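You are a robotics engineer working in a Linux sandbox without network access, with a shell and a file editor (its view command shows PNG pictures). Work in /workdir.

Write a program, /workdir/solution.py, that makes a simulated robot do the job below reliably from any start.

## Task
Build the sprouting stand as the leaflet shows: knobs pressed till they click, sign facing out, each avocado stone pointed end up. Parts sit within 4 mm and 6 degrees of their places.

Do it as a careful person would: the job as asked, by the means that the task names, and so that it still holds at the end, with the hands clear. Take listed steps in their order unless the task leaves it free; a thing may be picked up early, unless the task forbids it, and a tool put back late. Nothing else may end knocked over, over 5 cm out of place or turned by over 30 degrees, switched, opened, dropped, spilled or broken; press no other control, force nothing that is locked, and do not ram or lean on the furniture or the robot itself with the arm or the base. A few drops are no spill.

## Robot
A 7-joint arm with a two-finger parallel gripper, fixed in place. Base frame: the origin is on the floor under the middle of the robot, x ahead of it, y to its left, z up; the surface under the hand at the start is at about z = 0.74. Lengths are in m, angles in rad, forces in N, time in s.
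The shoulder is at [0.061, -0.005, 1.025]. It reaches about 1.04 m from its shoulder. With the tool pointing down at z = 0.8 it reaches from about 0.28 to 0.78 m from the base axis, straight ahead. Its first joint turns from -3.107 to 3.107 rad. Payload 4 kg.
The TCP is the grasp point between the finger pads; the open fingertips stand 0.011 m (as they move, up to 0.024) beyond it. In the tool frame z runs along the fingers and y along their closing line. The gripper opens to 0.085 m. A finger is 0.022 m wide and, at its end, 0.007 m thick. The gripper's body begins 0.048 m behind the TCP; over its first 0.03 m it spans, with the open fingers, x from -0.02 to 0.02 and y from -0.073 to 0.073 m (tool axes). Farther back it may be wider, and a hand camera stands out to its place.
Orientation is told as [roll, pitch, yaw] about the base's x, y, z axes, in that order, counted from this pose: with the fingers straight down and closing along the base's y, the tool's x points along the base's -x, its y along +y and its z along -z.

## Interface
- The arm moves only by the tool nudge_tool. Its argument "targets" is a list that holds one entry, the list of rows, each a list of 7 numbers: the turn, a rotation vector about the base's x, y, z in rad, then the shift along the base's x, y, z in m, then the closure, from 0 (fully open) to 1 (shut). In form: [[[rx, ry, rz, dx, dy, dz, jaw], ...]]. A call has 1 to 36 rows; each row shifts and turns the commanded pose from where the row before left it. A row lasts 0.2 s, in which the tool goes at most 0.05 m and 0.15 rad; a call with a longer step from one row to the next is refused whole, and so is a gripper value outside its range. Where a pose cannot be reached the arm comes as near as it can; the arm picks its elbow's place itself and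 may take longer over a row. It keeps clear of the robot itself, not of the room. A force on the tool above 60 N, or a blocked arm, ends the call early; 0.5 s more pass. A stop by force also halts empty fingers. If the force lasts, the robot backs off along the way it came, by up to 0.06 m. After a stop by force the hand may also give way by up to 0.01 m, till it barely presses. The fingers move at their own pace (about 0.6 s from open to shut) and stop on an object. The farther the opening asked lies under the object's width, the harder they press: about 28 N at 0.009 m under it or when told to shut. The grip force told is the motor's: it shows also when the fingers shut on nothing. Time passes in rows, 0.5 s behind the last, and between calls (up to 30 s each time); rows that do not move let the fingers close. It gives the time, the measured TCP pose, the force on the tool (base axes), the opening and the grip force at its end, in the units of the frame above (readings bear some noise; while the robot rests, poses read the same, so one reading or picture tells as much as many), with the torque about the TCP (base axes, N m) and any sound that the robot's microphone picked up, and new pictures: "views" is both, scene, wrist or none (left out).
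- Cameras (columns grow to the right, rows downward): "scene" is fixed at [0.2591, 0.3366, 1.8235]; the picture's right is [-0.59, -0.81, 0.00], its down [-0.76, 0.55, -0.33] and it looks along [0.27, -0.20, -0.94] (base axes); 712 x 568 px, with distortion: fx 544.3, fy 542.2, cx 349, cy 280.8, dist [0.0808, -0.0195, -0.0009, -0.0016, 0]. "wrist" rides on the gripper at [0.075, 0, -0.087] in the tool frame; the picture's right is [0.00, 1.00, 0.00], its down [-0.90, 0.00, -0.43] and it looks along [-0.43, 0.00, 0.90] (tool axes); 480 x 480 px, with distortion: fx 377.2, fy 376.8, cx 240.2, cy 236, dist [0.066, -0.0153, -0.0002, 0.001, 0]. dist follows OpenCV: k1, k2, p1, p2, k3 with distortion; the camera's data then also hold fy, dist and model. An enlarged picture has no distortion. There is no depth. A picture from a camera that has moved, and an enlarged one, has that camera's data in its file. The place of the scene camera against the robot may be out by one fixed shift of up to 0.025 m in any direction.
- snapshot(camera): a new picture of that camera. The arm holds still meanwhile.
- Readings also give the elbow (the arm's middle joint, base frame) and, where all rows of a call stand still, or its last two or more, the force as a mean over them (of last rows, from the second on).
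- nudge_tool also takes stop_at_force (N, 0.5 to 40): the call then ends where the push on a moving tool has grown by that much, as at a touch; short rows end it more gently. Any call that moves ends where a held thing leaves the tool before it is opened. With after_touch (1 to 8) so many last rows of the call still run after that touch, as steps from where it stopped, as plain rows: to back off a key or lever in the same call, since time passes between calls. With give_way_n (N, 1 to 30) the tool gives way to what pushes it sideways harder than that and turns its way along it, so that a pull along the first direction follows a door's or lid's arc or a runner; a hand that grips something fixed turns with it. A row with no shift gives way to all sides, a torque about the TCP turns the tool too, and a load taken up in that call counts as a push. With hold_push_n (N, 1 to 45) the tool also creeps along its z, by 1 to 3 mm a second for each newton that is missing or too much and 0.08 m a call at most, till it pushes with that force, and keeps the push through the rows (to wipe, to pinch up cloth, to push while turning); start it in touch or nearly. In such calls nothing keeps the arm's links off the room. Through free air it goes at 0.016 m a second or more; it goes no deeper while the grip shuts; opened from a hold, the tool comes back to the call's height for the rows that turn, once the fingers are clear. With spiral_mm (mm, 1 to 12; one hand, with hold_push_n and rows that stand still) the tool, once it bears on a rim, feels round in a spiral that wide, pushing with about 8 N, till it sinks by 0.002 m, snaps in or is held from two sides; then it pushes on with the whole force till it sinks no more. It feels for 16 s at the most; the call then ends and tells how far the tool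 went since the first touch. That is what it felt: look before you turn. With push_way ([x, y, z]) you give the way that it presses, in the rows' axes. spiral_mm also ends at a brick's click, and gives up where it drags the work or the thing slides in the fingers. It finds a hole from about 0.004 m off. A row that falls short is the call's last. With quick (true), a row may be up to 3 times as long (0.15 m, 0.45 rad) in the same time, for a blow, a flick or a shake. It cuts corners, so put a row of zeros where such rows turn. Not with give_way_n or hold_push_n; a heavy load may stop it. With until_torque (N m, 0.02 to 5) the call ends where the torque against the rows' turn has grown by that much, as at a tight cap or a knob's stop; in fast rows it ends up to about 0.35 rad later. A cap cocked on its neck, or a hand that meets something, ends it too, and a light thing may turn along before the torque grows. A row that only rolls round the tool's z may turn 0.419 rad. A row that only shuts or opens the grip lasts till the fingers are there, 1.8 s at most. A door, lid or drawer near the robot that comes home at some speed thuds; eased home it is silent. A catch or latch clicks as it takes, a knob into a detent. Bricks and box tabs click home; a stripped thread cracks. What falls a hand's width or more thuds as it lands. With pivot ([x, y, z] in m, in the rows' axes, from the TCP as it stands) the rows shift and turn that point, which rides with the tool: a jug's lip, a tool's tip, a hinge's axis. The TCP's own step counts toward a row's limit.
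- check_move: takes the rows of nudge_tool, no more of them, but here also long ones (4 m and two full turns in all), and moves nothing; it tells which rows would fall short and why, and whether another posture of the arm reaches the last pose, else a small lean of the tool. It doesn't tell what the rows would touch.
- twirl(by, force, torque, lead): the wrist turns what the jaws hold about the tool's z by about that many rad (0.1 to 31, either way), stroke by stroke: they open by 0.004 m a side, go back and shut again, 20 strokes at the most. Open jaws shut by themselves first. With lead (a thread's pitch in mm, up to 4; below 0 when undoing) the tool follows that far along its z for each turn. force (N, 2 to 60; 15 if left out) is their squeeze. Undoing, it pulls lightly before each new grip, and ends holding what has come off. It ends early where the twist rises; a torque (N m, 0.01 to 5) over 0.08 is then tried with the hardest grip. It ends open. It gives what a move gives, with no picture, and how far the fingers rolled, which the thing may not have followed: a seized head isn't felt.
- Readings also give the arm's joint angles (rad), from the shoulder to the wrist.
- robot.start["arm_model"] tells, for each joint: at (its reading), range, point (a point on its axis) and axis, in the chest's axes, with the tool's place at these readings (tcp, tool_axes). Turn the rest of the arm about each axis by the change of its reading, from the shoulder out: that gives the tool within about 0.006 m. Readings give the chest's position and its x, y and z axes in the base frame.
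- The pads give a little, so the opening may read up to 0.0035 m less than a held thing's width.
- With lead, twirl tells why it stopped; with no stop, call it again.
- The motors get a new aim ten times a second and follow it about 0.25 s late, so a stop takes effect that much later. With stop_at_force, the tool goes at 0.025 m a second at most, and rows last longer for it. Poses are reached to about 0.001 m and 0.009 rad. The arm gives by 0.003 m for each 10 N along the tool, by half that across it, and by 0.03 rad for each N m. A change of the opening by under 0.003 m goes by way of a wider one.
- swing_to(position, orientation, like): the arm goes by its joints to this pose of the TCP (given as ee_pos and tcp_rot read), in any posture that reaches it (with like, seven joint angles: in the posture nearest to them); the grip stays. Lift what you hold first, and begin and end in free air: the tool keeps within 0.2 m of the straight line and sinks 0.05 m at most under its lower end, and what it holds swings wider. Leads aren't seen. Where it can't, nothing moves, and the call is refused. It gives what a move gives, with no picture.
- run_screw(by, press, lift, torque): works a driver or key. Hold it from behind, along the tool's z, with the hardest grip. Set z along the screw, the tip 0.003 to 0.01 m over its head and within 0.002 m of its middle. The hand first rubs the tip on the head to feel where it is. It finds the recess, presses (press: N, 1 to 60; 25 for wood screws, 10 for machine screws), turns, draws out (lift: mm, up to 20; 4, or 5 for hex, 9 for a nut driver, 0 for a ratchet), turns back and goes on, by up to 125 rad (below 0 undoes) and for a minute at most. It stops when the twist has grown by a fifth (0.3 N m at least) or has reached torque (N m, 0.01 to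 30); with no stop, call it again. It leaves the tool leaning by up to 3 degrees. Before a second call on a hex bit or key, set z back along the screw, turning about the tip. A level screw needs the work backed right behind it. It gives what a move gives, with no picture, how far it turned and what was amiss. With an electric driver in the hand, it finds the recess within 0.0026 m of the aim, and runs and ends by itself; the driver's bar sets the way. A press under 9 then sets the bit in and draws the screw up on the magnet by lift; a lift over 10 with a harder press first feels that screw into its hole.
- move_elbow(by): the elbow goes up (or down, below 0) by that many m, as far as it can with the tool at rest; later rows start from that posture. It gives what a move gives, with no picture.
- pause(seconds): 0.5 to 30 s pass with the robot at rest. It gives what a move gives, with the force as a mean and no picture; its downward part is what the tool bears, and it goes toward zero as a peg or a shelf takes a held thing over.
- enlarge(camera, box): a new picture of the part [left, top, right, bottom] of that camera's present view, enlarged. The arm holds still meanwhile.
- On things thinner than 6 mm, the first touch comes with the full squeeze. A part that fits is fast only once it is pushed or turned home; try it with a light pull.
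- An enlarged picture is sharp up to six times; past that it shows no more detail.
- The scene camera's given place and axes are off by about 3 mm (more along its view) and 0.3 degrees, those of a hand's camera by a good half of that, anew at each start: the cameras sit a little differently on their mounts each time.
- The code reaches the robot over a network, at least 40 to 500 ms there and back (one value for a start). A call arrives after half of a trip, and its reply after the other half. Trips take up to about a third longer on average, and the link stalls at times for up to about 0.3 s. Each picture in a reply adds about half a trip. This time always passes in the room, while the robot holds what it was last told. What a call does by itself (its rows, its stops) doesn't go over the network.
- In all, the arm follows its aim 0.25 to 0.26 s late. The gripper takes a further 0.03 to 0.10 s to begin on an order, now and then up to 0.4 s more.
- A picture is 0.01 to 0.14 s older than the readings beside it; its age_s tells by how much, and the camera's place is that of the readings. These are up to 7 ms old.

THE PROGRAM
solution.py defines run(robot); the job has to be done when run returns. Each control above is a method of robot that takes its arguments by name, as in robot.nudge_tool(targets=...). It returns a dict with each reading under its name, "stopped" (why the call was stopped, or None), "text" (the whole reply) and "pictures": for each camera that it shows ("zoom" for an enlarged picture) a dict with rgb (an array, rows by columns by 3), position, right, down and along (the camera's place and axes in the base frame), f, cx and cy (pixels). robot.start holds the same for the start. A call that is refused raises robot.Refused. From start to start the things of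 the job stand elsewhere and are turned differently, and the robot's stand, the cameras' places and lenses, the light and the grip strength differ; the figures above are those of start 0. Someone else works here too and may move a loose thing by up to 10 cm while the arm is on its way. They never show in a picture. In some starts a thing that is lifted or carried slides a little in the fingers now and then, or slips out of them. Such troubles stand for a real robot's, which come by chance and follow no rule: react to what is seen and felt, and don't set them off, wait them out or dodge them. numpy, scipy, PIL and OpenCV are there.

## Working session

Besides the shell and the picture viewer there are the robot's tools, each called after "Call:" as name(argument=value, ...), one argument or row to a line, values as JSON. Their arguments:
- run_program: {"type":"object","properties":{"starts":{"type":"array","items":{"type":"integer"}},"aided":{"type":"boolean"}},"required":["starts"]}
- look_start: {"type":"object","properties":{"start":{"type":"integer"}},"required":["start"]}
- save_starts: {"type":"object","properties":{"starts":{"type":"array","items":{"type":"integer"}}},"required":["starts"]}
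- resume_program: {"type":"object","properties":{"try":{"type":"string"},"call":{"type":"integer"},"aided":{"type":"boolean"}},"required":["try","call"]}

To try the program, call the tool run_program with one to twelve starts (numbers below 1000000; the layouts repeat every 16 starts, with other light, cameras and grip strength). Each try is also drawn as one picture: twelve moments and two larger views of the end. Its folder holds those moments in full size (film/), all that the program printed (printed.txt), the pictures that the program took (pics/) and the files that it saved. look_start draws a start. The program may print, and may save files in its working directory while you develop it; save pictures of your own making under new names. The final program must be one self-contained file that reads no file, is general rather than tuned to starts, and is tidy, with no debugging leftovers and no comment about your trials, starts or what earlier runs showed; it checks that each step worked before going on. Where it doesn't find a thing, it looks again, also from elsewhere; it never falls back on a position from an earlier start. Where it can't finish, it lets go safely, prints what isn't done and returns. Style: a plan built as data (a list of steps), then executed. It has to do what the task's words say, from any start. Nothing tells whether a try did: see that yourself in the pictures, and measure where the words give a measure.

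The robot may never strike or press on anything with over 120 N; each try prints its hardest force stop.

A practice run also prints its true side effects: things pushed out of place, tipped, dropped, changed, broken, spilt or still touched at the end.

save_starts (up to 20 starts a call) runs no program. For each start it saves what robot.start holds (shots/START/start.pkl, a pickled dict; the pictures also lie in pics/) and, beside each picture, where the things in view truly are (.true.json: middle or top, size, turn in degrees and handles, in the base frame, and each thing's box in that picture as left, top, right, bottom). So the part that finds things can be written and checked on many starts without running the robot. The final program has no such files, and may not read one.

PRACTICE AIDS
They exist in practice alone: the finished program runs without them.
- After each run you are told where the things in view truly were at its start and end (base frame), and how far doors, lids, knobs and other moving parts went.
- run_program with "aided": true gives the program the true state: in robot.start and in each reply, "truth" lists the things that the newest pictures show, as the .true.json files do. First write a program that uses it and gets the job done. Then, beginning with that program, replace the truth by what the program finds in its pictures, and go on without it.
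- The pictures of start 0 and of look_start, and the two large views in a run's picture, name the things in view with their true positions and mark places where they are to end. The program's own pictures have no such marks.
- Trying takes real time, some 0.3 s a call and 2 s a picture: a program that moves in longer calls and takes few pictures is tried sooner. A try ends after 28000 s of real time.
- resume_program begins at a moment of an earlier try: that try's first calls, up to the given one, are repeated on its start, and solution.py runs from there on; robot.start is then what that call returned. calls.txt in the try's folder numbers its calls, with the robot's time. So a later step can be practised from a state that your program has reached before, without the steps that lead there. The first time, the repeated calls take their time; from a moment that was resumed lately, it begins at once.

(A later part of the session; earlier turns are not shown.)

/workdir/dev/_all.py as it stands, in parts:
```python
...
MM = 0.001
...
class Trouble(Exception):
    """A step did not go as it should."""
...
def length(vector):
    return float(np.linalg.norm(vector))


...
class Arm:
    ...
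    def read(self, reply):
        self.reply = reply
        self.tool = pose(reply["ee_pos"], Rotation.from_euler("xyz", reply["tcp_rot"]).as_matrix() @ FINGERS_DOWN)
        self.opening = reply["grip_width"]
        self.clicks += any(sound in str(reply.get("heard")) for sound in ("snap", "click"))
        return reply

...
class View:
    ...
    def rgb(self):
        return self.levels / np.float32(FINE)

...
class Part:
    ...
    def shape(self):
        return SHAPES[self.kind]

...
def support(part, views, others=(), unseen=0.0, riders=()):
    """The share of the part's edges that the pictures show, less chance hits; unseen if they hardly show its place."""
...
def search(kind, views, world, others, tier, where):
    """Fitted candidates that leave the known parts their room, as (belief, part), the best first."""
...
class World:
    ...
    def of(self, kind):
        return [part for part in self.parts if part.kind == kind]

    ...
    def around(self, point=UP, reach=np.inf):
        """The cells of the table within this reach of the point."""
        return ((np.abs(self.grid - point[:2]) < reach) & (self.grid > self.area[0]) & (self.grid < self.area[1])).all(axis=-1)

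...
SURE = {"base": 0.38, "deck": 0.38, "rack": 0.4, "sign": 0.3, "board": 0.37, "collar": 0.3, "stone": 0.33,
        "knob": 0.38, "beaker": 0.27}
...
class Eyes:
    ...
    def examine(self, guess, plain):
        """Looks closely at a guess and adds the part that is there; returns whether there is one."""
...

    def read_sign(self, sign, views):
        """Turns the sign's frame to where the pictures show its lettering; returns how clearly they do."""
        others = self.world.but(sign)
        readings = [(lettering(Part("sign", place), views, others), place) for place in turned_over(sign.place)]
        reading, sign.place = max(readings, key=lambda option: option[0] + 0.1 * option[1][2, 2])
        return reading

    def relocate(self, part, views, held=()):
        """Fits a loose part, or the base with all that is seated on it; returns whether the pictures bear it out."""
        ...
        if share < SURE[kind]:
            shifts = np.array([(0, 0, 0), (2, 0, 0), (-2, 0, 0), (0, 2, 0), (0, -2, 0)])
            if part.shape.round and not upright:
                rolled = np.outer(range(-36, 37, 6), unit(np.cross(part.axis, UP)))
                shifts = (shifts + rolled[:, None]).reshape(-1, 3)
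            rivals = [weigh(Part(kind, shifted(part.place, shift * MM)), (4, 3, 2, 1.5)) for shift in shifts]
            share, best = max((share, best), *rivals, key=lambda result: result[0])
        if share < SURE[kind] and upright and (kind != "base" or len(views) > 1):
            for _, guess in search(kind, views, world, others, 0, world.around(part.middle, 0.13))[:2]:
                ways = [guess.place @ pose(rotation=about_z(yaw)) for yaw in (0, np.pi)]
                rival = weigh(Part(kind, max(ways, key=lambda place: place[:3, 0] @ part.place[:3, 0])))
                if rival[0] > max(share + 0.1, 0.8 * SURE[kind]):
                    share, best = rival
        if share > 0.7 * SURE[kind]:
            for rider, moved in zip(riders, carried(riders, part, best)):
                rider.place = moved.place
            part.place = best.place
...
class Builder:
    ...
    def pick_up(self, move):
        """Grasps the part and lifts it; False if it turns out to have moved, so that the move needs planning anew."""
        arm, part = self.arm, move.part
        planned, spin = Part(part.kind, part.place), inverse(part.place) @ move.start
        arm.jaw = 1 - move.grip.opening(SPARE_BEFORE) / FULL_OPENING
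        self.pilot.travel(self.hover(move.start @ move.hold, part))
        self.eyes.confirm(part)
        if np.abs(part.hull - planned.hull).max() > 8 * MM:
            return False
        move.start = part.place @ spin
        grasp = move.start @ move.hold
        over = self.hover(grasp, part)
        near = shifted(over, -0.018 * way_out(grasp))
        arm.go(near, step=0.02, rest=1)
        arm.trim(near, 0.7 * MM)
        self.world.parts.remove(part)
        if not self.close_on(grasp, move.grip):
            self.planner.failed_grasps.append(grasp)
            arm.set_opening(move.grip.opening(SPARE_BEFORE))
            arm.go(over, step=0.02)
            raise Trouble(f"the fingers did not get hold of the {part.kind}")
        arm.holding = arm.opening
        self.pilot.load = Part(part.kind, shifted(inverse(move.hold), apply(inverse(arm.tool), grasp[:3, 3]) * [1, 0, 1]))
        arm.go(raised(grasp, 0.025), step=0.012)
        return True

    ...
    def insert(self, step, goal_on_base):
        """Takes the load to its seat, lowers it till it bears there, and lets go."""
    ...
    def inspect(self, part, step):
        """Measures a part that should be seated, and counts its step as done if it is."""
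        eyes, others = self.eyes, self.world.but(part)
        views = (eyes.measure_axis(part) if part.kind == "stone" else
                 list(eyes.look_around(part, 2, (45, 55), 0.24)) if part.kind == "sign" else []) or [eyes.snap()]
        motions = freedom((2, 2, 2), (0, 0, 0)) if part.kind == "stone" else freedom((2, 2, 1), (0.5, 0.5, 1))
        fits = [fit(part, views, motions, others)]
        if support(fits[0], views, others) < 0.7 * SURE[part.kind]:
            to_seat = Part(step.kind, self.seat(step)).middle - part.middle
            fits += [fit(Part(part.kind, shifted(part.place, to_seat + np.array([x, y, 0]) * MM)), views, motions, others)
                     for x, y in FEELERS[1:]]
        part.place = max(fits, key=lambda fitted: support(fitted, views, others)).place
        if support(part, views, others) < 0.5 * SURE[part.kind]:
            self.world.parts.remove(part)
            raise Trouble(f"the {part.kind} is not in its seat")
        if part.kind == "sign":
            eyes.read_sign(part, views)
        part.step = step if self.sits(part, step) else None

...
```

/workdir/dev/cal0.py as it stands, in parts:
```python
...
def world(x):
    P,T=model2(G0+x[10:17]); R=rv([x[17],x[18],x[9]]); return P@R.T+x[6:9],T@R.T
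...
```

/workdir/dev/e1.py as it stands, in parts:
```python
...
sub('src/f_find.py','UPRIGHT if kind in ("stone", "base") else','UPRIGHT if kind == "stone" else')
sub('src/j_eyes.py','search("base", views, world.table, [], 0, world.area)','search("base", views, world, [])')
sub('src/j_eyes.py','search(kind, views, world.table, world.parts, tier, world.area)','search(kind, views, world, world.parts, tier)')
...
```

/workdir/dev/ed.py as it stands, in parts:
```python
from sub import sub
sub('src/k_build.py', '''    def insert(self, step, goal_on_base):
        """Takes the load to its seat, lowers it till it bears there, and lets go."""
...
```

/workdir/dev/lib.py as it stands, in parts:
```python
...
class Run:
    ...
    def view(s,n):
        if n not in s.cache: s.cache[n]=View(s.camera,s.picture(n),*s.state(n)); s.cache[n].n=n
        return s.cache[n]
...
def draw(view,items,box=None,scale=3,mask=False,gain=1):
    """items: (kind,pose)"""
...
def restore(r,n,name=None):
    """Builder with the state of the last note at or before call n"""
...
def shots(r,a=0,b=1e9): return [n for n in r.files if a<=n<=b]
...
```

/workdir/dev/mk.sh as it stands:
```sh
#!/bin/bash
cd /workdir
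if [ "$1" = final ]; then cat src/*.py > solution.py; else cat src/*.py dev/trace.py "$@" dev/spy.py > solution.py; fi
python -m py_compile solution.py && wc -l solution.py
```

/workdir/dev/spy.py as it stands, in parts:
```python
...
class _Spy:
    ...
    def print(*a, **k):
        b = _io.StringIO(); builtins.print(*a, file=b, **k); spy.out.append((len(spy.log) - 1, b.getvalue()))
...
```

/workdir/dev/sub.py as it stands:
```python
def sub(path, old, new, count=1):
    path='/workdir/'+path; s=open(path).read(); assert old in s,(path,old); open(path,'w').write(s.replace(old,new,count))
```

```bash
cd /workdir/dev; export OMP_NUM_THREADS=1 OPENBLAS_NUM_THREADS=1; cat mont.py; awk -F'[][]' '$2>=364 && $2<=426' ../runs/029_start123/out.txt | grep -E "load|support" | cut -c1-170 | head -60; cat > q23.py <<'EOF'
from lib import *
r=Run('029_start123'); ims=[]
for n in (353,368,387,398,415,417):
    b=restore(r,n); v=r.view(n)
    ims.append(cv2.resize(v.rgb[...,::-1].clip(0,255).astype(np.uint8),(480,480)))
    print(n,[(t['name'],t['centre']) for t in r.log[n]['truth'] if t['name'].endswith('stone')])
os.system('rm -f q23.png'); cv2.imwrite('q23.png',np.vstack([np.hstack(ims[:3]),np.hstack(ims[3:])]))
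EOF
python q23.py
```

```text
import sys,cv2,numpy as np
def mont(files,out,cols=4,w=None):
    ims=[cv2.imread(f) if isinstance(f,str) else f for f in files]
    if w: ims=[cv2.resize(i,(w,int(i.shape[0]*w/i.shape[1])),interpolation=cv2.INTER_AREA) for i in ims]
    H=max(i.shape[0] for i in ims); W=max(i.shape[1] for i in ims)
    rows=-(-len(ims)//cols); o=np.zeros((rows*H,cols*W,3),np.uint8)
    for k,i in enumerate(ims):
        o[k//cols*H:k//cols*H+i.shape[0],k%cols*W:k%cols*W+i.shape[1]]=i
        if isinstance(files[k],str): cv2.putText(o,files[k].split('/')[-1][:-4],(k%cols*W+3,k//cols*H+14),0,0.45,(0,0,255),1)
    cv2.imwrite(out,o)
if __name__=='__main__':
    mont(sys.argv[4:],sys.argv[1],int(sys.argv[2]),int(sys.argv[3]))
[368]   load stone(358.7,224.9,913.2 y-90.5 t15.0) shift [ 0.7 -0.   0.2] turn [  0. -15.  -0.] support 0.34
[368]    support base(426.3,197.2,754.6 y-15.3 t0.0) 0.28
[368]    support base(426.3,197.3,754.6 y-15.2 t0.0) 0.28
[368]    support base(427.6,196.9,754.6 y-15.7 t0.0) 0.15
[368]    support base(426.1,196.7,754.6 y-15.7 t0.0) 0.29
[368]    support base(426.5,197.8,754.6 y-15.0 t0.0) 0.31
[368]    support base(426.6,196.3,754.6 y-14.9 t0.0) 0.17
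[383]    support stone(359.9,223.3,880.0 y-90.8 t17.2) 0.21
[383]    support stone(359.9,223.3,880.0 y-90.8 t17.2) 0.21
[383]    support stone(359.6,223.6,879.5 y-90.8 t17.2) 0.20
[383]    support stone(359.7,223.3,880.0 y-90.8 t17.2) 0.21
[383]    support stone(359.4,223.4,879.7 y-90.8 t17.2) 0.16
[383]    support stone(359.6,223.8,879.3 y-90.8 t17.2) 0.17
[383]    support stone(359.8,222.5,880.7 y-90.8 t17.2) 0.15
[383]    support stone(359.7,223.3,880.0 y-90.8 t17.2) 0.21
[387]    support stone(359.7,226.5,885.9 y-91.0 t17.2) 0.17
[387]    support stone(359.0,222.7,879.4 y-90.5 t17.2) 0.25
[387]    support stone(361.4,223.4,880.0 y-90.4 t17.2) 0.05
[387]    support stone(357.3,225.2,882.2 y-90.8 t17.2) 0.15
[387]    support stone(360.5,226.2,880.3 y-90.9 t17.2) 0.16
[387]    support stone(359.5,222.1,880.7 y-90.4 t17.2) 0.24
[398]   load stone(358.0,222.7,922.8 y-89.9 t15.6) shift [-0.9 -0.2 -7.8] turn [ -0.  -15.5   0. ] support 0.36
[398]    support base(426.2,196.8,754.6 y-15.7 t0.0) 0.40
[412]    support stone(359.5,223.2,881.7 y-90.8 t6.1) 0.19
[412]    support stone(359.5,223.2,881.7 y-90.8 t6.1) 0.19
[412]    support stone(359.6,223.4,881.9 y-90.8 t6.1) 0.19
[412]    support stone(360.3,223.5,881.3 y-90.8 t6.1) 0.23
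[412]    support stone(358.7,223.8,883.0 y-90.8 t6.1) 0.22
[412]    support stone(359.5,223.7,882.0 y-90.8 t6.1) 0.18
[412]    support stone(359.6,223.3,881.8 y-90.8 t6.1) 0.22
[412]    support stone(360.3,223.5,881.3 y-90.8 t6.1) 0.23
[415]    support stone(360.8,224.3,882.6 y-90.7 t6.1) 0.13
[415]    support stone(360.0,223.7,882.3 y-90.7 t6.1) 0.13
[415]    support stone(363.4,224.4,881.5 y-90.8 t6.1) 0.18
[415]    support stone(358.3,223.6,883.3 y-90.7 t6.1) 0.14
[415]    support stone(360.8,225.8,881.1 y-90.7 t6.1) 0.07
[415]    support stone(359.9,222.4,883.1 y-90.9 t6.1) 0.21
[417]    support stone(357.1,220.2,882.3 y-90.8 t6.1) 0.39
353 [('avocado stone', [0.294, 0.316, 0.756]), ('avocado stone', [0.429, 0.205, 0.881]), ('avocado stone', [0.698, 0.548, 0.763])]
368 [('avocado stone', [0.36, 0.227, 0.906]), ('avocado stone', [0.429, 0.205, 0.881]), ('avocado stone', [0.698, 0.548, 0.763])]
387 [('avocado stone', [0.36, 0.222, 0.88]), ('avocado stone', [0.429, 0.205, 0.881]), ('avocado stone', [0.698, 0.548, 0.763])]
398 [('avocado stone', [0.36, 0.224, 0.916]), ('avocado stone', [0.429, 0.205, 0.881]), ('avocado stone', [0.698, 0.548, 0.763])]
415 [('avocado stone', [0.36, 0.224, 0.879]), ('avocado stone', [0.429, 0.205, 0.881]), ('avocado stone', [0.698, 0.548, 0.763])]
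417 [('avocado stone', [0.36, 0.224, 0.879]), ('avocado stone', [0.429, 0.205, 0.881]), ('avocado stone', [0.698, 0.548, 0.763])]
```

View /workdir/dev/q23.png

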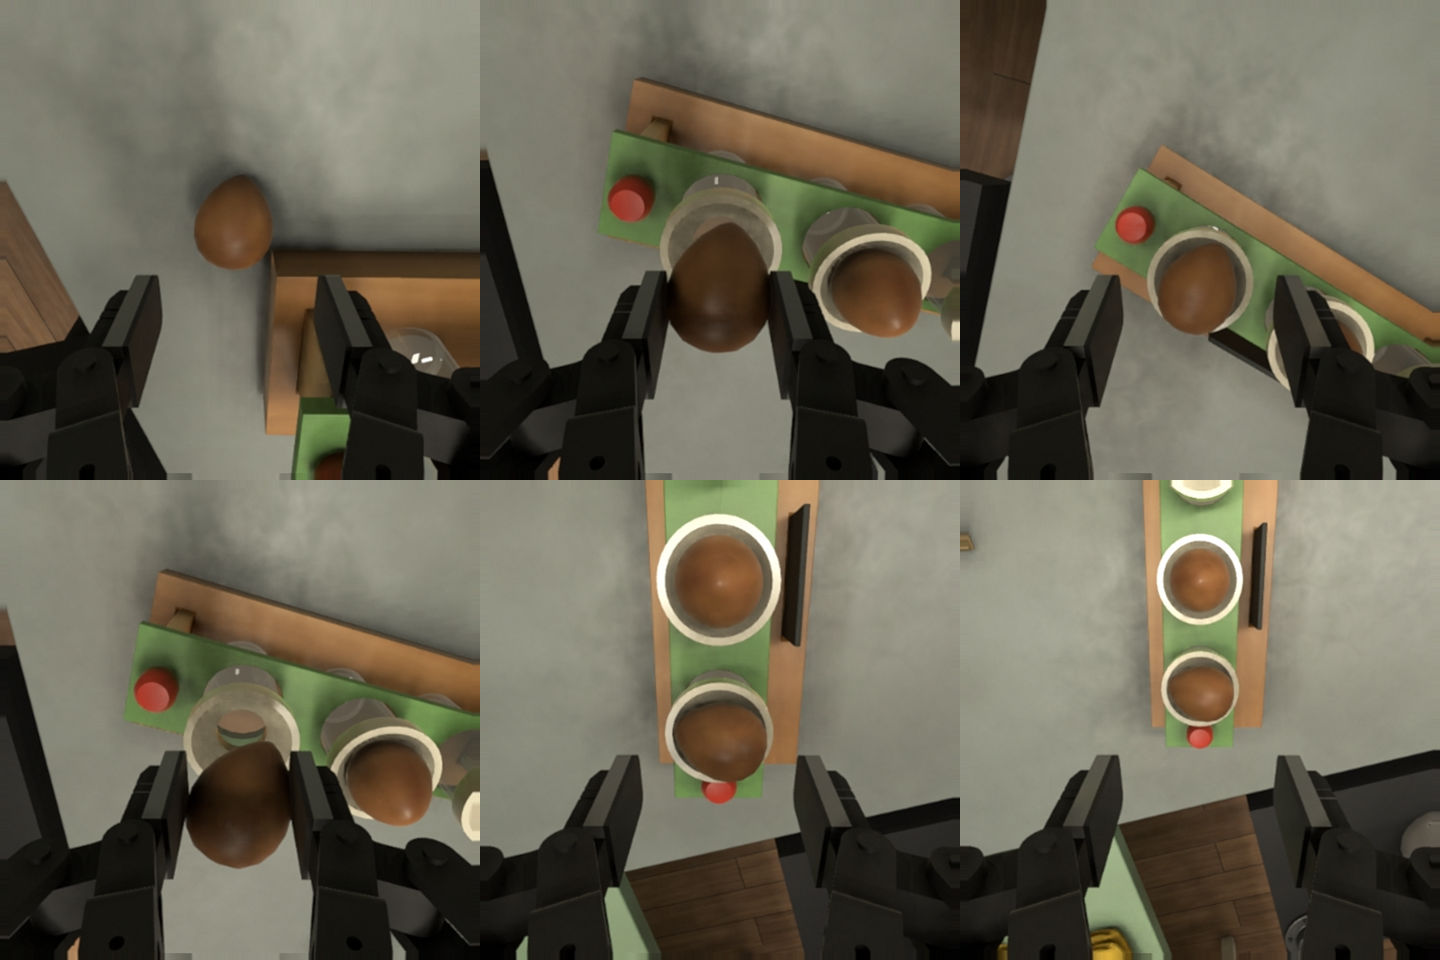

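```bash
cd /workdir/dev; export OMP_NUM_THREADS=1 OPENBLAS_NUM_THREADS=1; awk -F'[][]' '$2>=300 && $2<=353' ../runs/029_start123/out.txt | cut -c1-190 | grep -v "support base"; cat > q24.py <<'EOF'
from lib import *
r=Run(sys.argv[1]); last=None
for n,e in enumerate(r.log):
    if 'truth' in e and e['pictures']:
        s=[tuple(t['centre']) for t in e['truth'] if t['name'].endswith('stone') and t['centre'][0]<.4]
        if s and s!=last: print(n,e['clock'],s); last=s
EOF
python q24.py 029_start123
```

```text
[303]    support collar(360.2,222.5,864.6 y119.7 t0.2) 0.71
[303]    support collar(360.2,222.5,864.6 y119.7 t0.2) 0.71
[303]    support collar(360.2,222.5,864.6 y119.7 t0.2) 0.71
[303]   inspect collar(360.2,222.5,863.6 y119.7 t0.3) left collar -> None collar(360.2,222.5,864.6 y119.7 t0.2) 0.1s
[303] work_on right collar
[303] pick_up Move(0.1 collar(481.1,-42.2,749.6 y-0.0 t0.0) w54 lean0)
[305]    support collar(481.2,-42.1,749.6 y-0.0 t0.0) 0.62
[305]   relocate collar(481.1,-42.2,749.6 y-0.0 t0.0) [v305] [] -> True collar(481.2,-42.1,749.6 y-0.0 t0.0) 0.1s
[311] insert right collar [ 72.   8. 114.]
[314]   load collar(499.1,185.1,891.1 y119.3 t0.4) shift [ 0.4 -0.2 -1.1] turn [-0.  -0.1 -0. ] support 0.66
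[314]   relocate base(426.6,196.3,754.6 y-15.4 t0.0) [v314] [collar(499.1,185.1,891.1 y119.3 t0.4)] -> True base(426.8,196.9,754.6 y-15.9 t0.0) 0.2s
[314]   aim_at right collar [498.3 185.  853.6] v314 -> [499.8 183.3 853.6]  0.0s
[320]    support collar(500.1,184.6,864.8 y119.3 t0.1) 0.72
[320]    support collar(500.1,184.6,864.8 y119.3 t0.1) 0.72
[320]    support collar(500.1,184.6,864.8 y119.3 t0.1) 0.72
[320]   inspect collar(500.1,184.6,863.5 y119.3 t0.3) right collar -> None collar(500.1,184.6,864.8 y119.3 t0.1) 0.1s
[320] work_on middle stone
[320] pick_up Move(1.8 stone(340.9,388.7,765.0 y-0.0 t0.0) w38 lean0)
[323]    support stone(339.9,388.3,764.5 y-0.0 t0.0) 0.08
[323]    support stone(340.8,388.0,763.9 y-0.0 t0.0) 0.08
[323]    support stone(342.5,387.4,765.7 y-0.0 t0.0) 0.03
[323]    support stone(338.5,388.6,765.5 y-0.0 t0.0) 0.10
[323]    support stone(340.5,389.8,765.6 y0.0 t0.0) 0.06
[323]    support stone(340.9,387.8,764.3 y-0.0 t0.0) 0.08
[323]    search stone 0 0.42@292,312,763t0 0.1s
[323]    support stone(292.7,312.0,763.6 y0.0 t0.0) 0.42
[323]   relocate stone(340.9,388.7,765.0 y-0.0 t0.0) [v323] [] -> True stone(292.7,312.0,763.6 y0.0 t0.0) 0.3s
[323] work_on middle stone
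[323] pick_up Move(1.8 stone(600.5,421.1,767.7 y0.0 t0.0) w38 lean0)
[326]    support stone(600.6,421.5,767.8 y-0.0 t0.0) 0.67
[326]   relocate stone(600.5,421.1,767.7 y0.0 t0.0) [v326] [] -> True stone(600.6,421.5,767.8 y-0.0 t0.0) 0.0s
[332] insert middle stone [ -0.   8. 118.]
[334]   load stone(427.9,203.1,914.1 y-165.7 t0.1) shift [-0.1 -0.2 -0.4] turn [-0.  0. -0.] support 0.56
[334]   relocate base(426.8,196.9,754.6 y-15.9 t0.0) [v334] [stone(427.9,203.1,914.1 y-165.7 t0.1)] -> True base(426.6,197.1,754.6 y-15.4 t0.0) 0.3s
[334]   aim_at middle stone [428.7 204.8 857.6] v334 -> [429.6 204.5 857.6]  0.0s
[350]    support stone(429.2,205.2,881.3 y-165.2 t0.7) 0.64
[350]    support stone(429.2,205.2,881.3 y-165.2 t0.7) 0.64
[350]    support stone(429.2,205.2,881.3 y-165.2 t0.7) 0.64
[350]   inspect stone(430.0,205.4,880.6 y-165.2 t0.0) middle stone -> None stone(429.2,205.2,881.3 y-165.2 t0.7) 0.3s
[350] work_on left stone
[350] pick_up Move(1.9 stone(292.7,312.0,763.6 y0.0 t0.0) w38 lean0)
[353]    support stone(291.9,313.1,763.6 y0.0 t0.0) 0.42
[353]   relocate stone(292.7,312.0,763.6 y0.0 t0.0) [v353] [] -> True stone(291.9,313.1,763.6 y0.0 t0.0) 0.0s
0 0.0 [(0.341, 0.389, 0.763)]Traceback (most recent call last):
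  File "/workdir/dev/q24.py", line 6, in <module>
    if s and s!=last: print(n,e['clock'],s); last=s
                              ~^^^^^^^^^
KeyError: 'clock'
```

```bash
cd /workdir; cat > dev/q25.py <<'EOF'
import glob,re,collections,numpy as np
S=collections.defaultdict(list); L=collections.defaultdict(list); R=collections.defaultdict(list)
for f in sorted(glob.glob('/workdir/runs/02[3-9]*/out.txt')+glob.glob('/workdir/runs/03*/out.txt')):
    lines=open(f).read().split('\n'); run=f.split('/')[-2]
    for i,l in enumerate(lines):
        m=re.match(r'\[(\d+)\]\s+inspect (\w+)\(.*-> None \w+\(.* t([\d.]+)\)',l)
        if m:
            for k in range(i-1,i-12,-1):
                s=re.match(r'\[\d+\]\s+support %s\(.*\) (-?[\d.]+)$'%m.group(2),lines[k])
                if s: S[m.group(2)].append((float(s.group(1)),run,m.group(1),m.group(3))); break
        m=re.match(r'\[(\d+)\]\s+load (\w+)\(.* turn (\[.*\]) support (-?[\d.]+)',l)
        if m: L[m.group(2)].append((float(m.group(4)),run,m.group(1),m.group(3)))
        m=re.match(r'\[(\d+)\]\s+relocate (\w+)\((.*?) y.*\[v\d+\] \[\] -> True \w+\((.*?) y',l)
        if m:
            d=np.linalg.norm(np.array(m.group(3).split(','),float)-np.array(m.group(4).split(','),float))
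            s=[re.match(r'\[%s\]\s+support %s\(.*\) (-?[\d.]+)$'%m.group(1,2),x) for x in lines[max(0,i-90):i]]
            s=[float(x.group(1)) for x in s if x]
            if s: R[m.group(2)].append((max(s),run,m.group(1),round(d)))
for name,D in (('inspect',S),('load',L),('confirm',R)):
    print(name)
    for k,v in D.items():
        v.sort(); print(' ',k,len(v),np.percentile([x[0] for x in v],[1,5,25,50]).round(2),' '.join(f'{x[0]}:{x[1][1:].replace("_start","/")}@{x[2]}:{x[3]}' for x in v[:7 if k=='stone' else 2]))
print('moved',[(k,*x) for k,v in R.items() for x in v if x[3]>8])
EOF
python dev/q25.py
```

```text
inspect
  board 132 [0.34 0.38 0.44 0.49] 0.29:26/88@115:0.3 0.33:24/71@94:0.0
  sign 66 [0.45 0.53 0.59 0.64] 0.44:27/100@117:0.3 0.46:26/84@125:0.1
  deck 66 [0.65 0.66 0.69 0.7 ] 0.65:28/104@157:0.6 0.65:28/107@203:0.2
  knob 132 [0.39 0.41 0.48 0.52] 0.36:26/73@153:0.6 0.38:26/88@267:0.2
  beaker 198 [0.29 0.35 0.39 0.41] 0.18:26/87@321:0.3 0.28:27/87@288:0.4
  collar 195 [0.62 0.64 0.67 0.69] 0.61:26/85@281:0.1 0.61:27/101@283:0.1
  stone 207 [0.43 0.52 0.58 0.62] 0.21:29/123@383:17.2 0.23:29/123@412:6.1 0.43:28/111@449:0.3 0.44:27/95@397:0.6 0.5:26/88@471:1.6 0.5:28/103@381:1.5 0.5:29/125@396:1.8
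load
  board 137 [0.4  0.43 0.48 0.52] 0.38:26/85@83:[-0.   0.3  0.1] 0.39:26/88@100:[ 0.2 -0.2 -0.4]
  sign 75 [0.44 0.5  0.59 0.64] 0.43:25/79@106:[ 0.  -0.2 -0.5] 0.44:25/82@186:[ 0.1 -0.1 -0.3]
  deck 76 [0.6  0.61 0.64 0.66] 0.59:29/125@195:[ 0.1 -0.3 -0.2] 0.6:27/96@152:[-0.8  0.3  0.2]
  knob 134 [0.44 0.48 0.53 0.56] 0.08:27/99@188:[0. 0. 0.] 0.44:26/88@235:[ 0.  0. -0.]
  beaker 198 [0.31 0.37 0.41 0.43] 0.25:27/98@188:[0.  0.5 0. ] 0.3:27/94@291:[-0.  -0.2 -0. ]
  collar 313 [0.53 0.55 0.6  0.62] 0.3:25/72@373:[ 0.   0.1 -0. ] 0.53:23/64@294:[0.  0.1 0. ]
  stone 205 [0.36 0.52 0.58 0.61] 0.3:29/123@475:[ 0.  0. -0.] 0.34:29/123@368:[  0. -15.  -0.] 0.36:29/123@398:[ -0.  -15.5   0. ] 0.42:25/74@424:[ 0. -0. -0.] 0.5:23/62@386:[-0.  0.  0.] 0.5:25/82@422:[ 0. -0. -0.] 0.5:27/102@388:[ 0.  0. -0.]
confirm
  board 136 [0.34 0.36 0.42 0.46] 0.29:27/94@65:2 0.33:23/62@81:1
  sign 68 [0.31 0.33 0.4  0.45] 0.31:27/87@99:1 0.31:28/103@103:0
  deck 73 [0.57 0.59 0.6  0.62] 0.57:28/105@124:31 0.57:28/105@128:0
  knob 138 [0.39 0.42 0.47 0.51] 0.39:26/75@141:1 0.39:26/85@147:1
  beaker 200 [0.28 0.3  0.32 0.35] 0.28:24/67@207:1 0.28:24/70@208:1
  collar 216 [0.47 0.51 0.57 0.59] 0.34:25/72@362:0 0.46:24/67@250:0
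  stone 217 [0.41 0.53 0.61 0.65] 0.25:29/123@387:1 0.39:29/123@417:5 0.41:29/123@462:4 0.42:29/123@323:91 0.42:29/123@353:1 0.43:27/101@483:2 0.44:28/111@513:2
moved [('board', 0.47, '027_start94', '59', 120), ('deck', 0.57, '028_start105', '124', 31), ('deck', 0.59, '026_start89', '148', 31), ('knob', 0.51, '027_start94', '236', 61), ('knob', 0.55, '025_start78', '157', 87), ('knob', 0.65, '027_start95', '165', 90), ('knob', 0.66, '029_start126', '163', 78), ('collar', 0.51, '027_start97', '260', 69), ('collar', 0.55, '026_start86', '257', 63), ('collar', 0.56, '028_start112', '250', 64), ('collar', 0.6, '028_start110', '270', 88), ('collar', 0.6, '028_start112', '253', 32), ('collar', 0.63, '023_start62', '264', 62), ('collar', 0.63, '025_start83', '266', 74), ('stone', 0.42, '029_start123', '323', 91)]
```

```bash
cd /workdir; awk -F'[][]' '$2>=54 && $2<=125' runs/027_start94/out.txt | cut -c1-170 | grep -v "support base" | grep -vE "support" | head -40; echo; awk -F'[][]' '$2>=246 && $2<=256' runs/028_start112/out.txt | cut -c1-170 | grep -v support; python - <<'EOF'
import pickle
for run,ns,k in (('027_start94',(0,59,65,80,84,88,90,92),('board','sign','rack')),('028_start112',(0,250,253),('collar',))):
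    L=pickle.load(open(f'/workdir/runs/{run}/log.pkl','rb'))
    for n in ns: print(n,[(t['name'][-6:],t['centre'],t['yaw']) for t in L['log'][n].get('truth') or [] if t['name'].endswith(k)])
EOF
```

```text
[56]   read_sign sign(502.1,570.8,773.7 y-93.3 t0.0) [v50 v56] -> 0.87  0.0s
[56]    search board 0 0.53@554,568,790t0 0.46@604,565,790t0 0.31@497,-405,790t0 0.23@540,-357,790t0 0.15@791,401,790t0 2.8s
[56]    search collar 0 0.55@729,25,750t0 0.50@584,-35,750t0 0.49@397,219,750t0 0.14@919,-286,750t0 0.11@801,-323,750t0 0.9s
[56]    search stone 0 0.59@682,518,764t0 0.57@570,427,768t0 0.54@423,408,764t0 0.18@569,-417,767t0 0.17@792,160,766t0 0.7s
[56]    search knob 0 0.67@691,-134,750t0 0.58@405,336,750t0 0.33@644,-359,750t0 0.29@826,-409,750t0 0.23@595,-340,750t0 0.5s
[56]    search beaker 0 0.42@774,-91,786t0 0.41@408,70,786t0 0.31@394,-30,786t0 0.14@643,521,786t0 0.11@491,-141,786t0 1.2s
[56] work_on left end board
[56] pick_up Move(0.7 board(553.6,568.1,789.7 y-3.1 t0.0) w55.8 lean20)
[59]    search board 0 0.47@529,450,790t0 0.31@554,568,790t0 0.6s
[59]   relocate board(553.6,568.1,789.7 y-3.1 t0.0) [v59] [] -> True board(529.1,450.3,789.7 y78.6 t0.0) 0.8s
[59] work_on left end board
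[59] pick_up Move(0.4 board(529.1,450.3,789.7 y78.6 t0.0) w55.8 lean0)
[63]    search board 0 0.18@523,441,790t0 0.07@601,444,790t0 0.5s
[63]   relocate board(529.1,450.3,789.7 y78.6 t0.0) [v63] [] -> False  0.7s
[65]    search board 0 0.22@613,436,790t0 0.09@524,450,790t0 0.6s
[65]   relocate board(529.1,450.3,789.7 y78.6 t0.0) [v65] [] -> True board(529.5,452.7,789.7 y78.6 t0.0) 0.8s
[71] left end board: the fingers did not get hold of the board
[71] free_hand 
[73] survey [board(557.9,345.4,796.7 y-90.0 t0.0) board(557.9,345.4,805.7 y-90.0 t0.0) board(557.9,345.4,814.7 y-90.0 t0.0)..]
[100] review [v79 v81 v83..]
[100]   relocate base(550.0,225.4,754.7 y-90.0 t0.0) [v79 v81 v83..] -> True base(549.7,225.5,754.7 y-90.0 t0.0) 0.2s
[100] find_all [v79 v81 v83..] # False [board(557.9,345.4,796.7 y-90.0 t0.0) board(557.9,345.4,805.7 y-90.0 t0.0) board(557.9,345.4,814.7 y-90.0 t0.0)..]
[100]    search board 0 0.47@553,568,790t0 0.22@503,583,790t0 3.5s
[100] examine board(553.7,568.4,788.5 y-2.8 t0.6) False
[111]    search board 0 0.53@554,568,790t0 1.3s
[111]    search board 1 0.54@554,568,790t0 0.23@571,564,756t95 0.17@568,560,772t97 0.11@539,550,777t88 0.11@568,572,761t90 3.4s
[111]    search board 2 0.25@568,559,767t123 0.24@526,571,776t142 0.24@579,568,777t148 0.20@585,564,782t52 0.17@557,593,790t36 10.4s
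[111] work_on left end board
[111] pick_up Move(0.6 board(553.8,568.1,790.0 y-3.0 t0.2) w55.8 lean20)
[114]   relocate board(553.8,568.1,790.0 y-3.0 t0.2) [v114] [] -> True board(554.5,567.6,790.0 y-3.6 t0.2) 0.2s
[121] insert left end board [-120.    8.   12.]
[125]   relocate base(549.7,225.5,754.7 y-90.0 t0.0) [v125] [board(557.0,343.9,835.9 y-89.9 t0.2)] -> True base(550.5,224.9,754.7 y-89.9 t0.0) 0.0s
[125]   aim_at left end board [558.3 344.9 751.7] v125 -> [558.3 344.9 751.7]  0.0s

[246]   inspect beaker(467.6,86.0,816.1 y148.9 t0.2) right beaker -> None beaker(468.0,85.5,816.0 y148.9 t0.3) 0.1s
[246] work_on middle collar
[246] pick_up Move(0.0 collar(651.7,-145.1,750.1 y-0.0 t0.0) w54 lean0)
[250]    search collar 0 0.56@677,-87,750t0 0.13@629,-239,750t0 0.09@665,-247,750t0 0.07@533,-92,750t0 0.07@609,-243,750t0 0.3s
[250]   relocate collar(651.7,-145.1,750.1 y-0.0 t0.0) [v250] [] -> True collar(676.6,-86.6,750.1 y0.0 t0.0) 0.6s
[250] work_on middle collar
[250] pick_up Move(0.0 collar(676.6,-86.6,750.1 y0.0 t0.0) w54 lean0)
[253]    search collar 0 0.60@689,-58,750t0 0.10@798,-35,750t0 0.09@796,13,750t0 0.04@714,-87,750t0 0.03@594,-87,750t0 0.3s
[253]   relocate collar(676.6,-86.6,750.1 y0.0 t0.0) [v253] [] -> True collar(689.3,-57.6,750.1 y-0.0 t0.0) 0.6s
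[253] work_on middle collar
[253] pick_up Move(0.0 collar(689.3,-57.6,750.1 y-0.0 t0.0) w54 lean0)
[255]   relocate collar(689.3,-57.6,750.1 y-0.0 t0.0) [v255] [] -> True collar(689.3,-57.7,750.1 y-0.0 t0.0) 0.1s
0 [(' board', [0.554, 0.568, 0.79], -3.0), (' board', [0.604, 0.565, 0.79], -3.0), ('k sign', [0.502, 0.571, 0.774], -93.0)]
59 [(' board', [0.554, 0.568, 0.79], -3.0), (' board', [0.604, 0.565, 0.79], -3.0), ('k sign', [0.502, 0.571, 0.774], -93.0)]
65 [(' board', [0.554, 0.568, 0.79], -3.0), (' board', [0.604, 0.565, 0.79], -3.0), ('k sign', [0.502, 0.571, 0.774], -93.0)]
80 [(' board', [0.554, 0.568, 0.79], -3.0), (' board', [0.604, 0.565, 0.79], -3.0), ('k sign', [0.502, 0.571, 0.774], -93.0)]
84 [(' board', [0.554, 0.568, 0.79], -3.0), (' board', [0.604, 0.565, 0.79], -3.0), ('k sign', [0.502, 0.571, 0.774], -93.0)]
88 [(' board', [0.554, 0.568, 0.79], -3.0), (' board', [0.604, 0.565, 0.79], -3.0), ('k sign', [0.502, 0.571, 0.774], -93.0)]
90 [(' board', [0.554, 0.568, 0.79], -3.0), (' board', [0.604, 0.565, 0.79], -3.0), ('k sign', [0.502, 0.571, 0.774], -93.0)]
92 [(' board', [0.554, 0.568, 0.79], -3.0), (' board', [0.604, 0.565, 0.79], -3.0), ('k sign', [0.502, 0.571, 0.774], -93.0)]
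0 [('collar', [0.554, -0.099, 0.75], -90.0), ('collar', [0.651, -0.145, 0.75], -63.0), ('collar', [0.78, -0.144, 0.75], 32.0)]
250 [('collar', [0.554, -0.099, 0.75], -90.0), ('collar', [0.68, -0.078, 0.75], -61.0), ('collar', [0.78, -0.144, 0.75], 32.0)]
253 [('collar', [0.554, -0.099, 0.75], -90.0), ('collar', [0.689, -0.058, 0.75], -60.0), ('collar', [0.78, -0.144, 0.75], 32.0)]
```

```bash
cd /workdir; python - <<'EOF'
import sys; sys.path.insert(0,'dev')
from sub import sub
sub('src/k_build.py','''        if np.abs(part.hull - planned.hull).max() > 8 * MM:
            return False
''','''        if np.abs(part.hull - planned.hull).max() > 8 * MM:
            self.eyes.find_anew(part, plain=True)
            return False
''')
sub('src/k_build.py','''            self.world.parts.remove(part)
            self.eyes.examine(part, plain=False)
''','''            self.eyes.find_anew(part, plain=False)
''')
sub('src/k_build.py','''        if support(part, views, others) < 0.5 * SURE[part.kind]:''','''        if support(part, views, others) < (1 if part.kind == "stone" else 0.5) * SURE[part.kind]:''')
sub('src/j_eyes.py','''    def read_sign(self''','''    def find_anew(self, part, plain):
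        """Replaces what is known of the part by what a close look shows there."""
        self.world.parts.remove(part)
        if not self.examine(part, plain):
            raise Trouble(f"lost sight of the {part.kind}")

    def read_sign(self''')
sub('src/j_eyes.py','''            for _, guess in search(kind, views, world, others, 0, world.around(part.middle, 0.13))[:2]:''','''            reach = 0.13 if share < 0.7 * SURE[kind] else min(part.shape.radius, 0.13)
            for _, guess in search(kind, views, world, others, 0, world.around(part.middle, reach))[:2]:''')
EOF
cat > dev/q26.py <<'EOF'
from lib import *
import _all
# a plain close look at the lying stone of start 123 cannot be replayed; check the phantom board of start 94 and the true moves
for run,n,kind in (('027_start94',59,'board'),('028_start105',124,'deck'),('027_start94',236,'knob'),('028_start112',253,'collar'),('029_start123',323,'stone')):
    r=Run(run); b=restore(r,n,'relocate'); note=[x for x in r.notes if x[1]==n and x[0]=='relocate'][0]
    xy=np.array(note[3].split('(')[1].split(' ')[0].split(','),float)/1e3
    p=min(b.world.of(kind),key=lambda p:length(p.middle-xy))
    print(run,n,kind,p.middle*1e3,b.eyes.relocate(p,[r.view(n)]),p.middle*1e3)
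EOF
cd dev; export OMP_NUM_THREADS=1 OPENBLAS_NUM_THREADS=1; timeout 300 python q26.py; cd ..; cat dev/drop.py dev/dropsmall.py dev/mkresume.py; dev/mk.sh
```

```text
027_start94 59 board [553.61 568.15 789.69] True [553.92 567.57 789.69]
028_start105 124 deck [705.7  175.33 757.44] True [676.42 185.78 753.23]
027_start94 236 knob [ 691.33 -134.43  749.89] True [ 719.58 -187.91  749.89]
028_start112 253 collar [676.61 -86.57 750.1 ] True [689.35 -57.62 750.1 ]
029_start123 323 stone [340.88 388.66 764.98] True [292.68 311.96 763.57]

# ---- dev: let go of parts on the way, to practise finding them again
BUDGET=2600
_rng=[None]; _todo={}; _now=[False]
_ins=Builder.insert
def _ins2(s,step,g):
    if _rng[0] is None:
        _rng[0]=np.random.default_rng(int(abs(s.world.base.middle[0])*1e7)%100000)
        for k in DROP_KINDS: c=[x for x in PLAN if x.kind==k]; _todo[c[_rng[0].integers(len(c))]]=1
    _now[0]=bool(_todo.pop(step,0))
    return _ins(s,step,g)
Builder.insert=_ins2
_gl=Arm.glide
def _gl2(s,*poses,step=0.048):
    if _now[0] and len(poses)>1:
        _now[0]=False; n=max(1,int(len(poses)*_rng[0].random()**1.5*0.9))
        poses=list(poses[:n+1])
        if _rng[0].random()<globals().get('TILT',0):
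            last=raised(poses[-1],0.025); tilt=[last@pose(rotation=about_y(a*DEG)) for a in (_rng[0].uniform(-50,-25),-25,25)]
            tilt=[t for t in tilt if np.isfinite(s.strain(t))]
            if tilt: s.move(*poses,last,tilt[0],step=step); poses=[tilt[0],tilt[0],tilt[0]]
        rows=s.rows_through(poses,step); jaw=float(np.clip(1-(s.opening+0.014)/FULL_OPENING,0,1))
        rows=[r[:6]+[jaw if i>=len(rows)-3 else r[6]] for i,r in enumerate(rows)]
        print('DEVDROP',n,len(poses)); s.send(rows[:36]); s.aim=s.tool.copy(); s.jaw=jaw; s.holding=None
        raise Dropped('the part left the fingers')
    return _gl(s,*poses,step=step)
Arm.glide=_gl2
DROP_KINDS=('knob','beaker','collar','stone')
TILT=0.8
# python mkresume.py RUN CALL body.py : a dev program that restores the state of RUN at CALL and runs body(b)
from lib import *
import base64,subprocess
pat,n,body=sys.argv[1],int(sys.argv[2]),sys.argv[3]
r=Run(pat); note=[x for x in r.notes if x[1]<=n][-1]; b=restore(r,n); w=b.world
s=([x[1] for x in r.notes if x[0]=='survey' and x[1]<n] or [0])[-1]; b0=restore(r,[x[1] for x in r.notes if x[0]=='work_on' and x[1]>s][0],'work_on'); b0.world.map_clutter([r.view(k) for k in shots(r,s)[:11]])
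st=dict(note[2],start={k:r.log[0][k] for k in ('arm_model','chest position')},clutter=b0.world.clutter.astype(np.float16),bare=b0.world.bare)
import zlib
blob=base64.b64encode(zlib.compress(pickle.dumps(st))).decode()
open('/workdir/dev/_resume.py','w').write(f'''
import base64,pickle as _pk,zlib
_ST=_pk.loads(zlib.decompress(base64.b64decode({blob!r})))
'''+open(body).read()+'''
def run(robot):
    robot.start.update(_ST['start']); b=Builder(robot); w=b.world; w.table,w.area=_ST['table'],_ST['area']
    w.parts=[Part(k,p.copy(),None if i is None else PLAN[i]) for k,p,i in _ST['parts']]
    b.eyes.camera.mount,b.eyes.camera.grey=_ST['mount'],_ST['grey']; w.clutter,w.bare=_ST['clutter'].astype(np.float32),_ST['bare']
    room = np.arange(CELL / 2, 0.36, CELL) > w.clutter[..., None]
    w.gaps = (ndimage.distance_transform_edt(room) - ndimage.distance_transform_edt(~room) + ~room - 0.5) * CELL
    b.eyes.at_a_loss=False
    body(b)
''')
subprocess.run(['/workdir/dev/mk.sh','dev/_resume.py']+sys.argv[4:])
2071 solution.py
```

```bash
cd /workdir; python dev/calls.py 029_start119 127 135 | cut -c1-260 | head -40; grep -E "pick_up.*deck" runs/029_start119/out.txt runs/028_start103/out.txt runs/027_start87/out.txt runs/024_start71/out.txt| cut -c1-160
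```

```text
127 snaps
     > support deck(709.4,354.8,756.6 y88.0 t2.9) 0.61
     > relocate deck(709.5,354.9,757.1 y88.2 t3.4) [v127] [] -> True deck(709.4,354.8,756.6 y88.0 t2.9) 0.1s
128 nudge2 t290 [703.9 389.2 796.6] F[-0.2 -0.2  0.4] w74.6  
129 nudge3 t291 [705.1 391.  797.8] F[-0.5  0.1 -0.3] w74.6  
130 nudge3 t292 [705.4 390.1 797.1] F[ 0.9 -0.7 -0.2] w74.6  
131 nudge7 stop_=5 t295 [710.4 389.6 775.4] F[-1.   0.   0.9] w74.6 in row 7: the force on the tool changed by a 
132 nudge2 t296 [710.3 389.8 775.5] F[ 0.3 -0.6  0.8] w74.6  
133 nudge3 t297 [701.2 389.9 815.6] F[-0.2  0.8 -0.2] w74.6  
     > deck: the fingers did not get hold of the deck
     > free_hand
134 nudge7 t300 [695.9 385.6 965. ] F[ 0.2  0.2 -1.3] w74.6  
135 nudge2 t301 [696.1 385.7 965.9] F[-0.2 -0.1 -0.7] w85.2  
     > survey [board(532.9,414.3,796.9 y-91.3 t0.0) board(532.9,414.3,805.9 y-91.3 t0.0) board(532.9,414.3,814.9 y-91.3 t0.0)..]
runs/029_start119/out.txt:[123] pick_up Move(3.5 deck(709.5,354.9,757.1 y88.2 t3.4) w58 lean5r8x-36)
runs/029_start119/out.txt:[176] pick_up Move(3.7 deck(710.2,355.4,756.5 y88.1 t3.3) w58 lean0r8x0)
runs/028_start103/out.txt:[131] pick_up Move(3.6 deck(709.3,354.4,756.7 y88.1 t3.3) w58 lean0r8x0)
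runs/027_start87/out.txt:[126] pick_up Move(3.6 deck(709.2,354.4,756.8 y88.1 t3.3) w58 lean0r8x0)
runs/024_start71/out.txt:[120] pick_up Move(3.6 deck(709.6,354.3,756.4 y88.1 t3.4) w58 lean0r8x0)
```

```bash
cd /workdir/dev; export OMP_NUM_THREADS=1 OPENBLAS_NUM_THREADS=1; cat > q27.py <<'EOF'
from lib import *
r=Run('029_start119'); b=restore(r,127,'relocate'); d=b.world.of('deck')[0]
ims=[draw(r.view(127),[('deck',d.place)],box=(0,0,480,480),scale=1.3)]
ns=[n for n in shots(r,162,185)][:3]
ims+=[draw(r.view(n),[('deck',d.place)],box=(0,0,480,480),scale=1.3) for n in ns[:1]]
os.system('rm -f q27.png'); cv2.imwrite('q27.png',np.hstack(ims))
EOF
python q27.py
```

```text
(no output)
```

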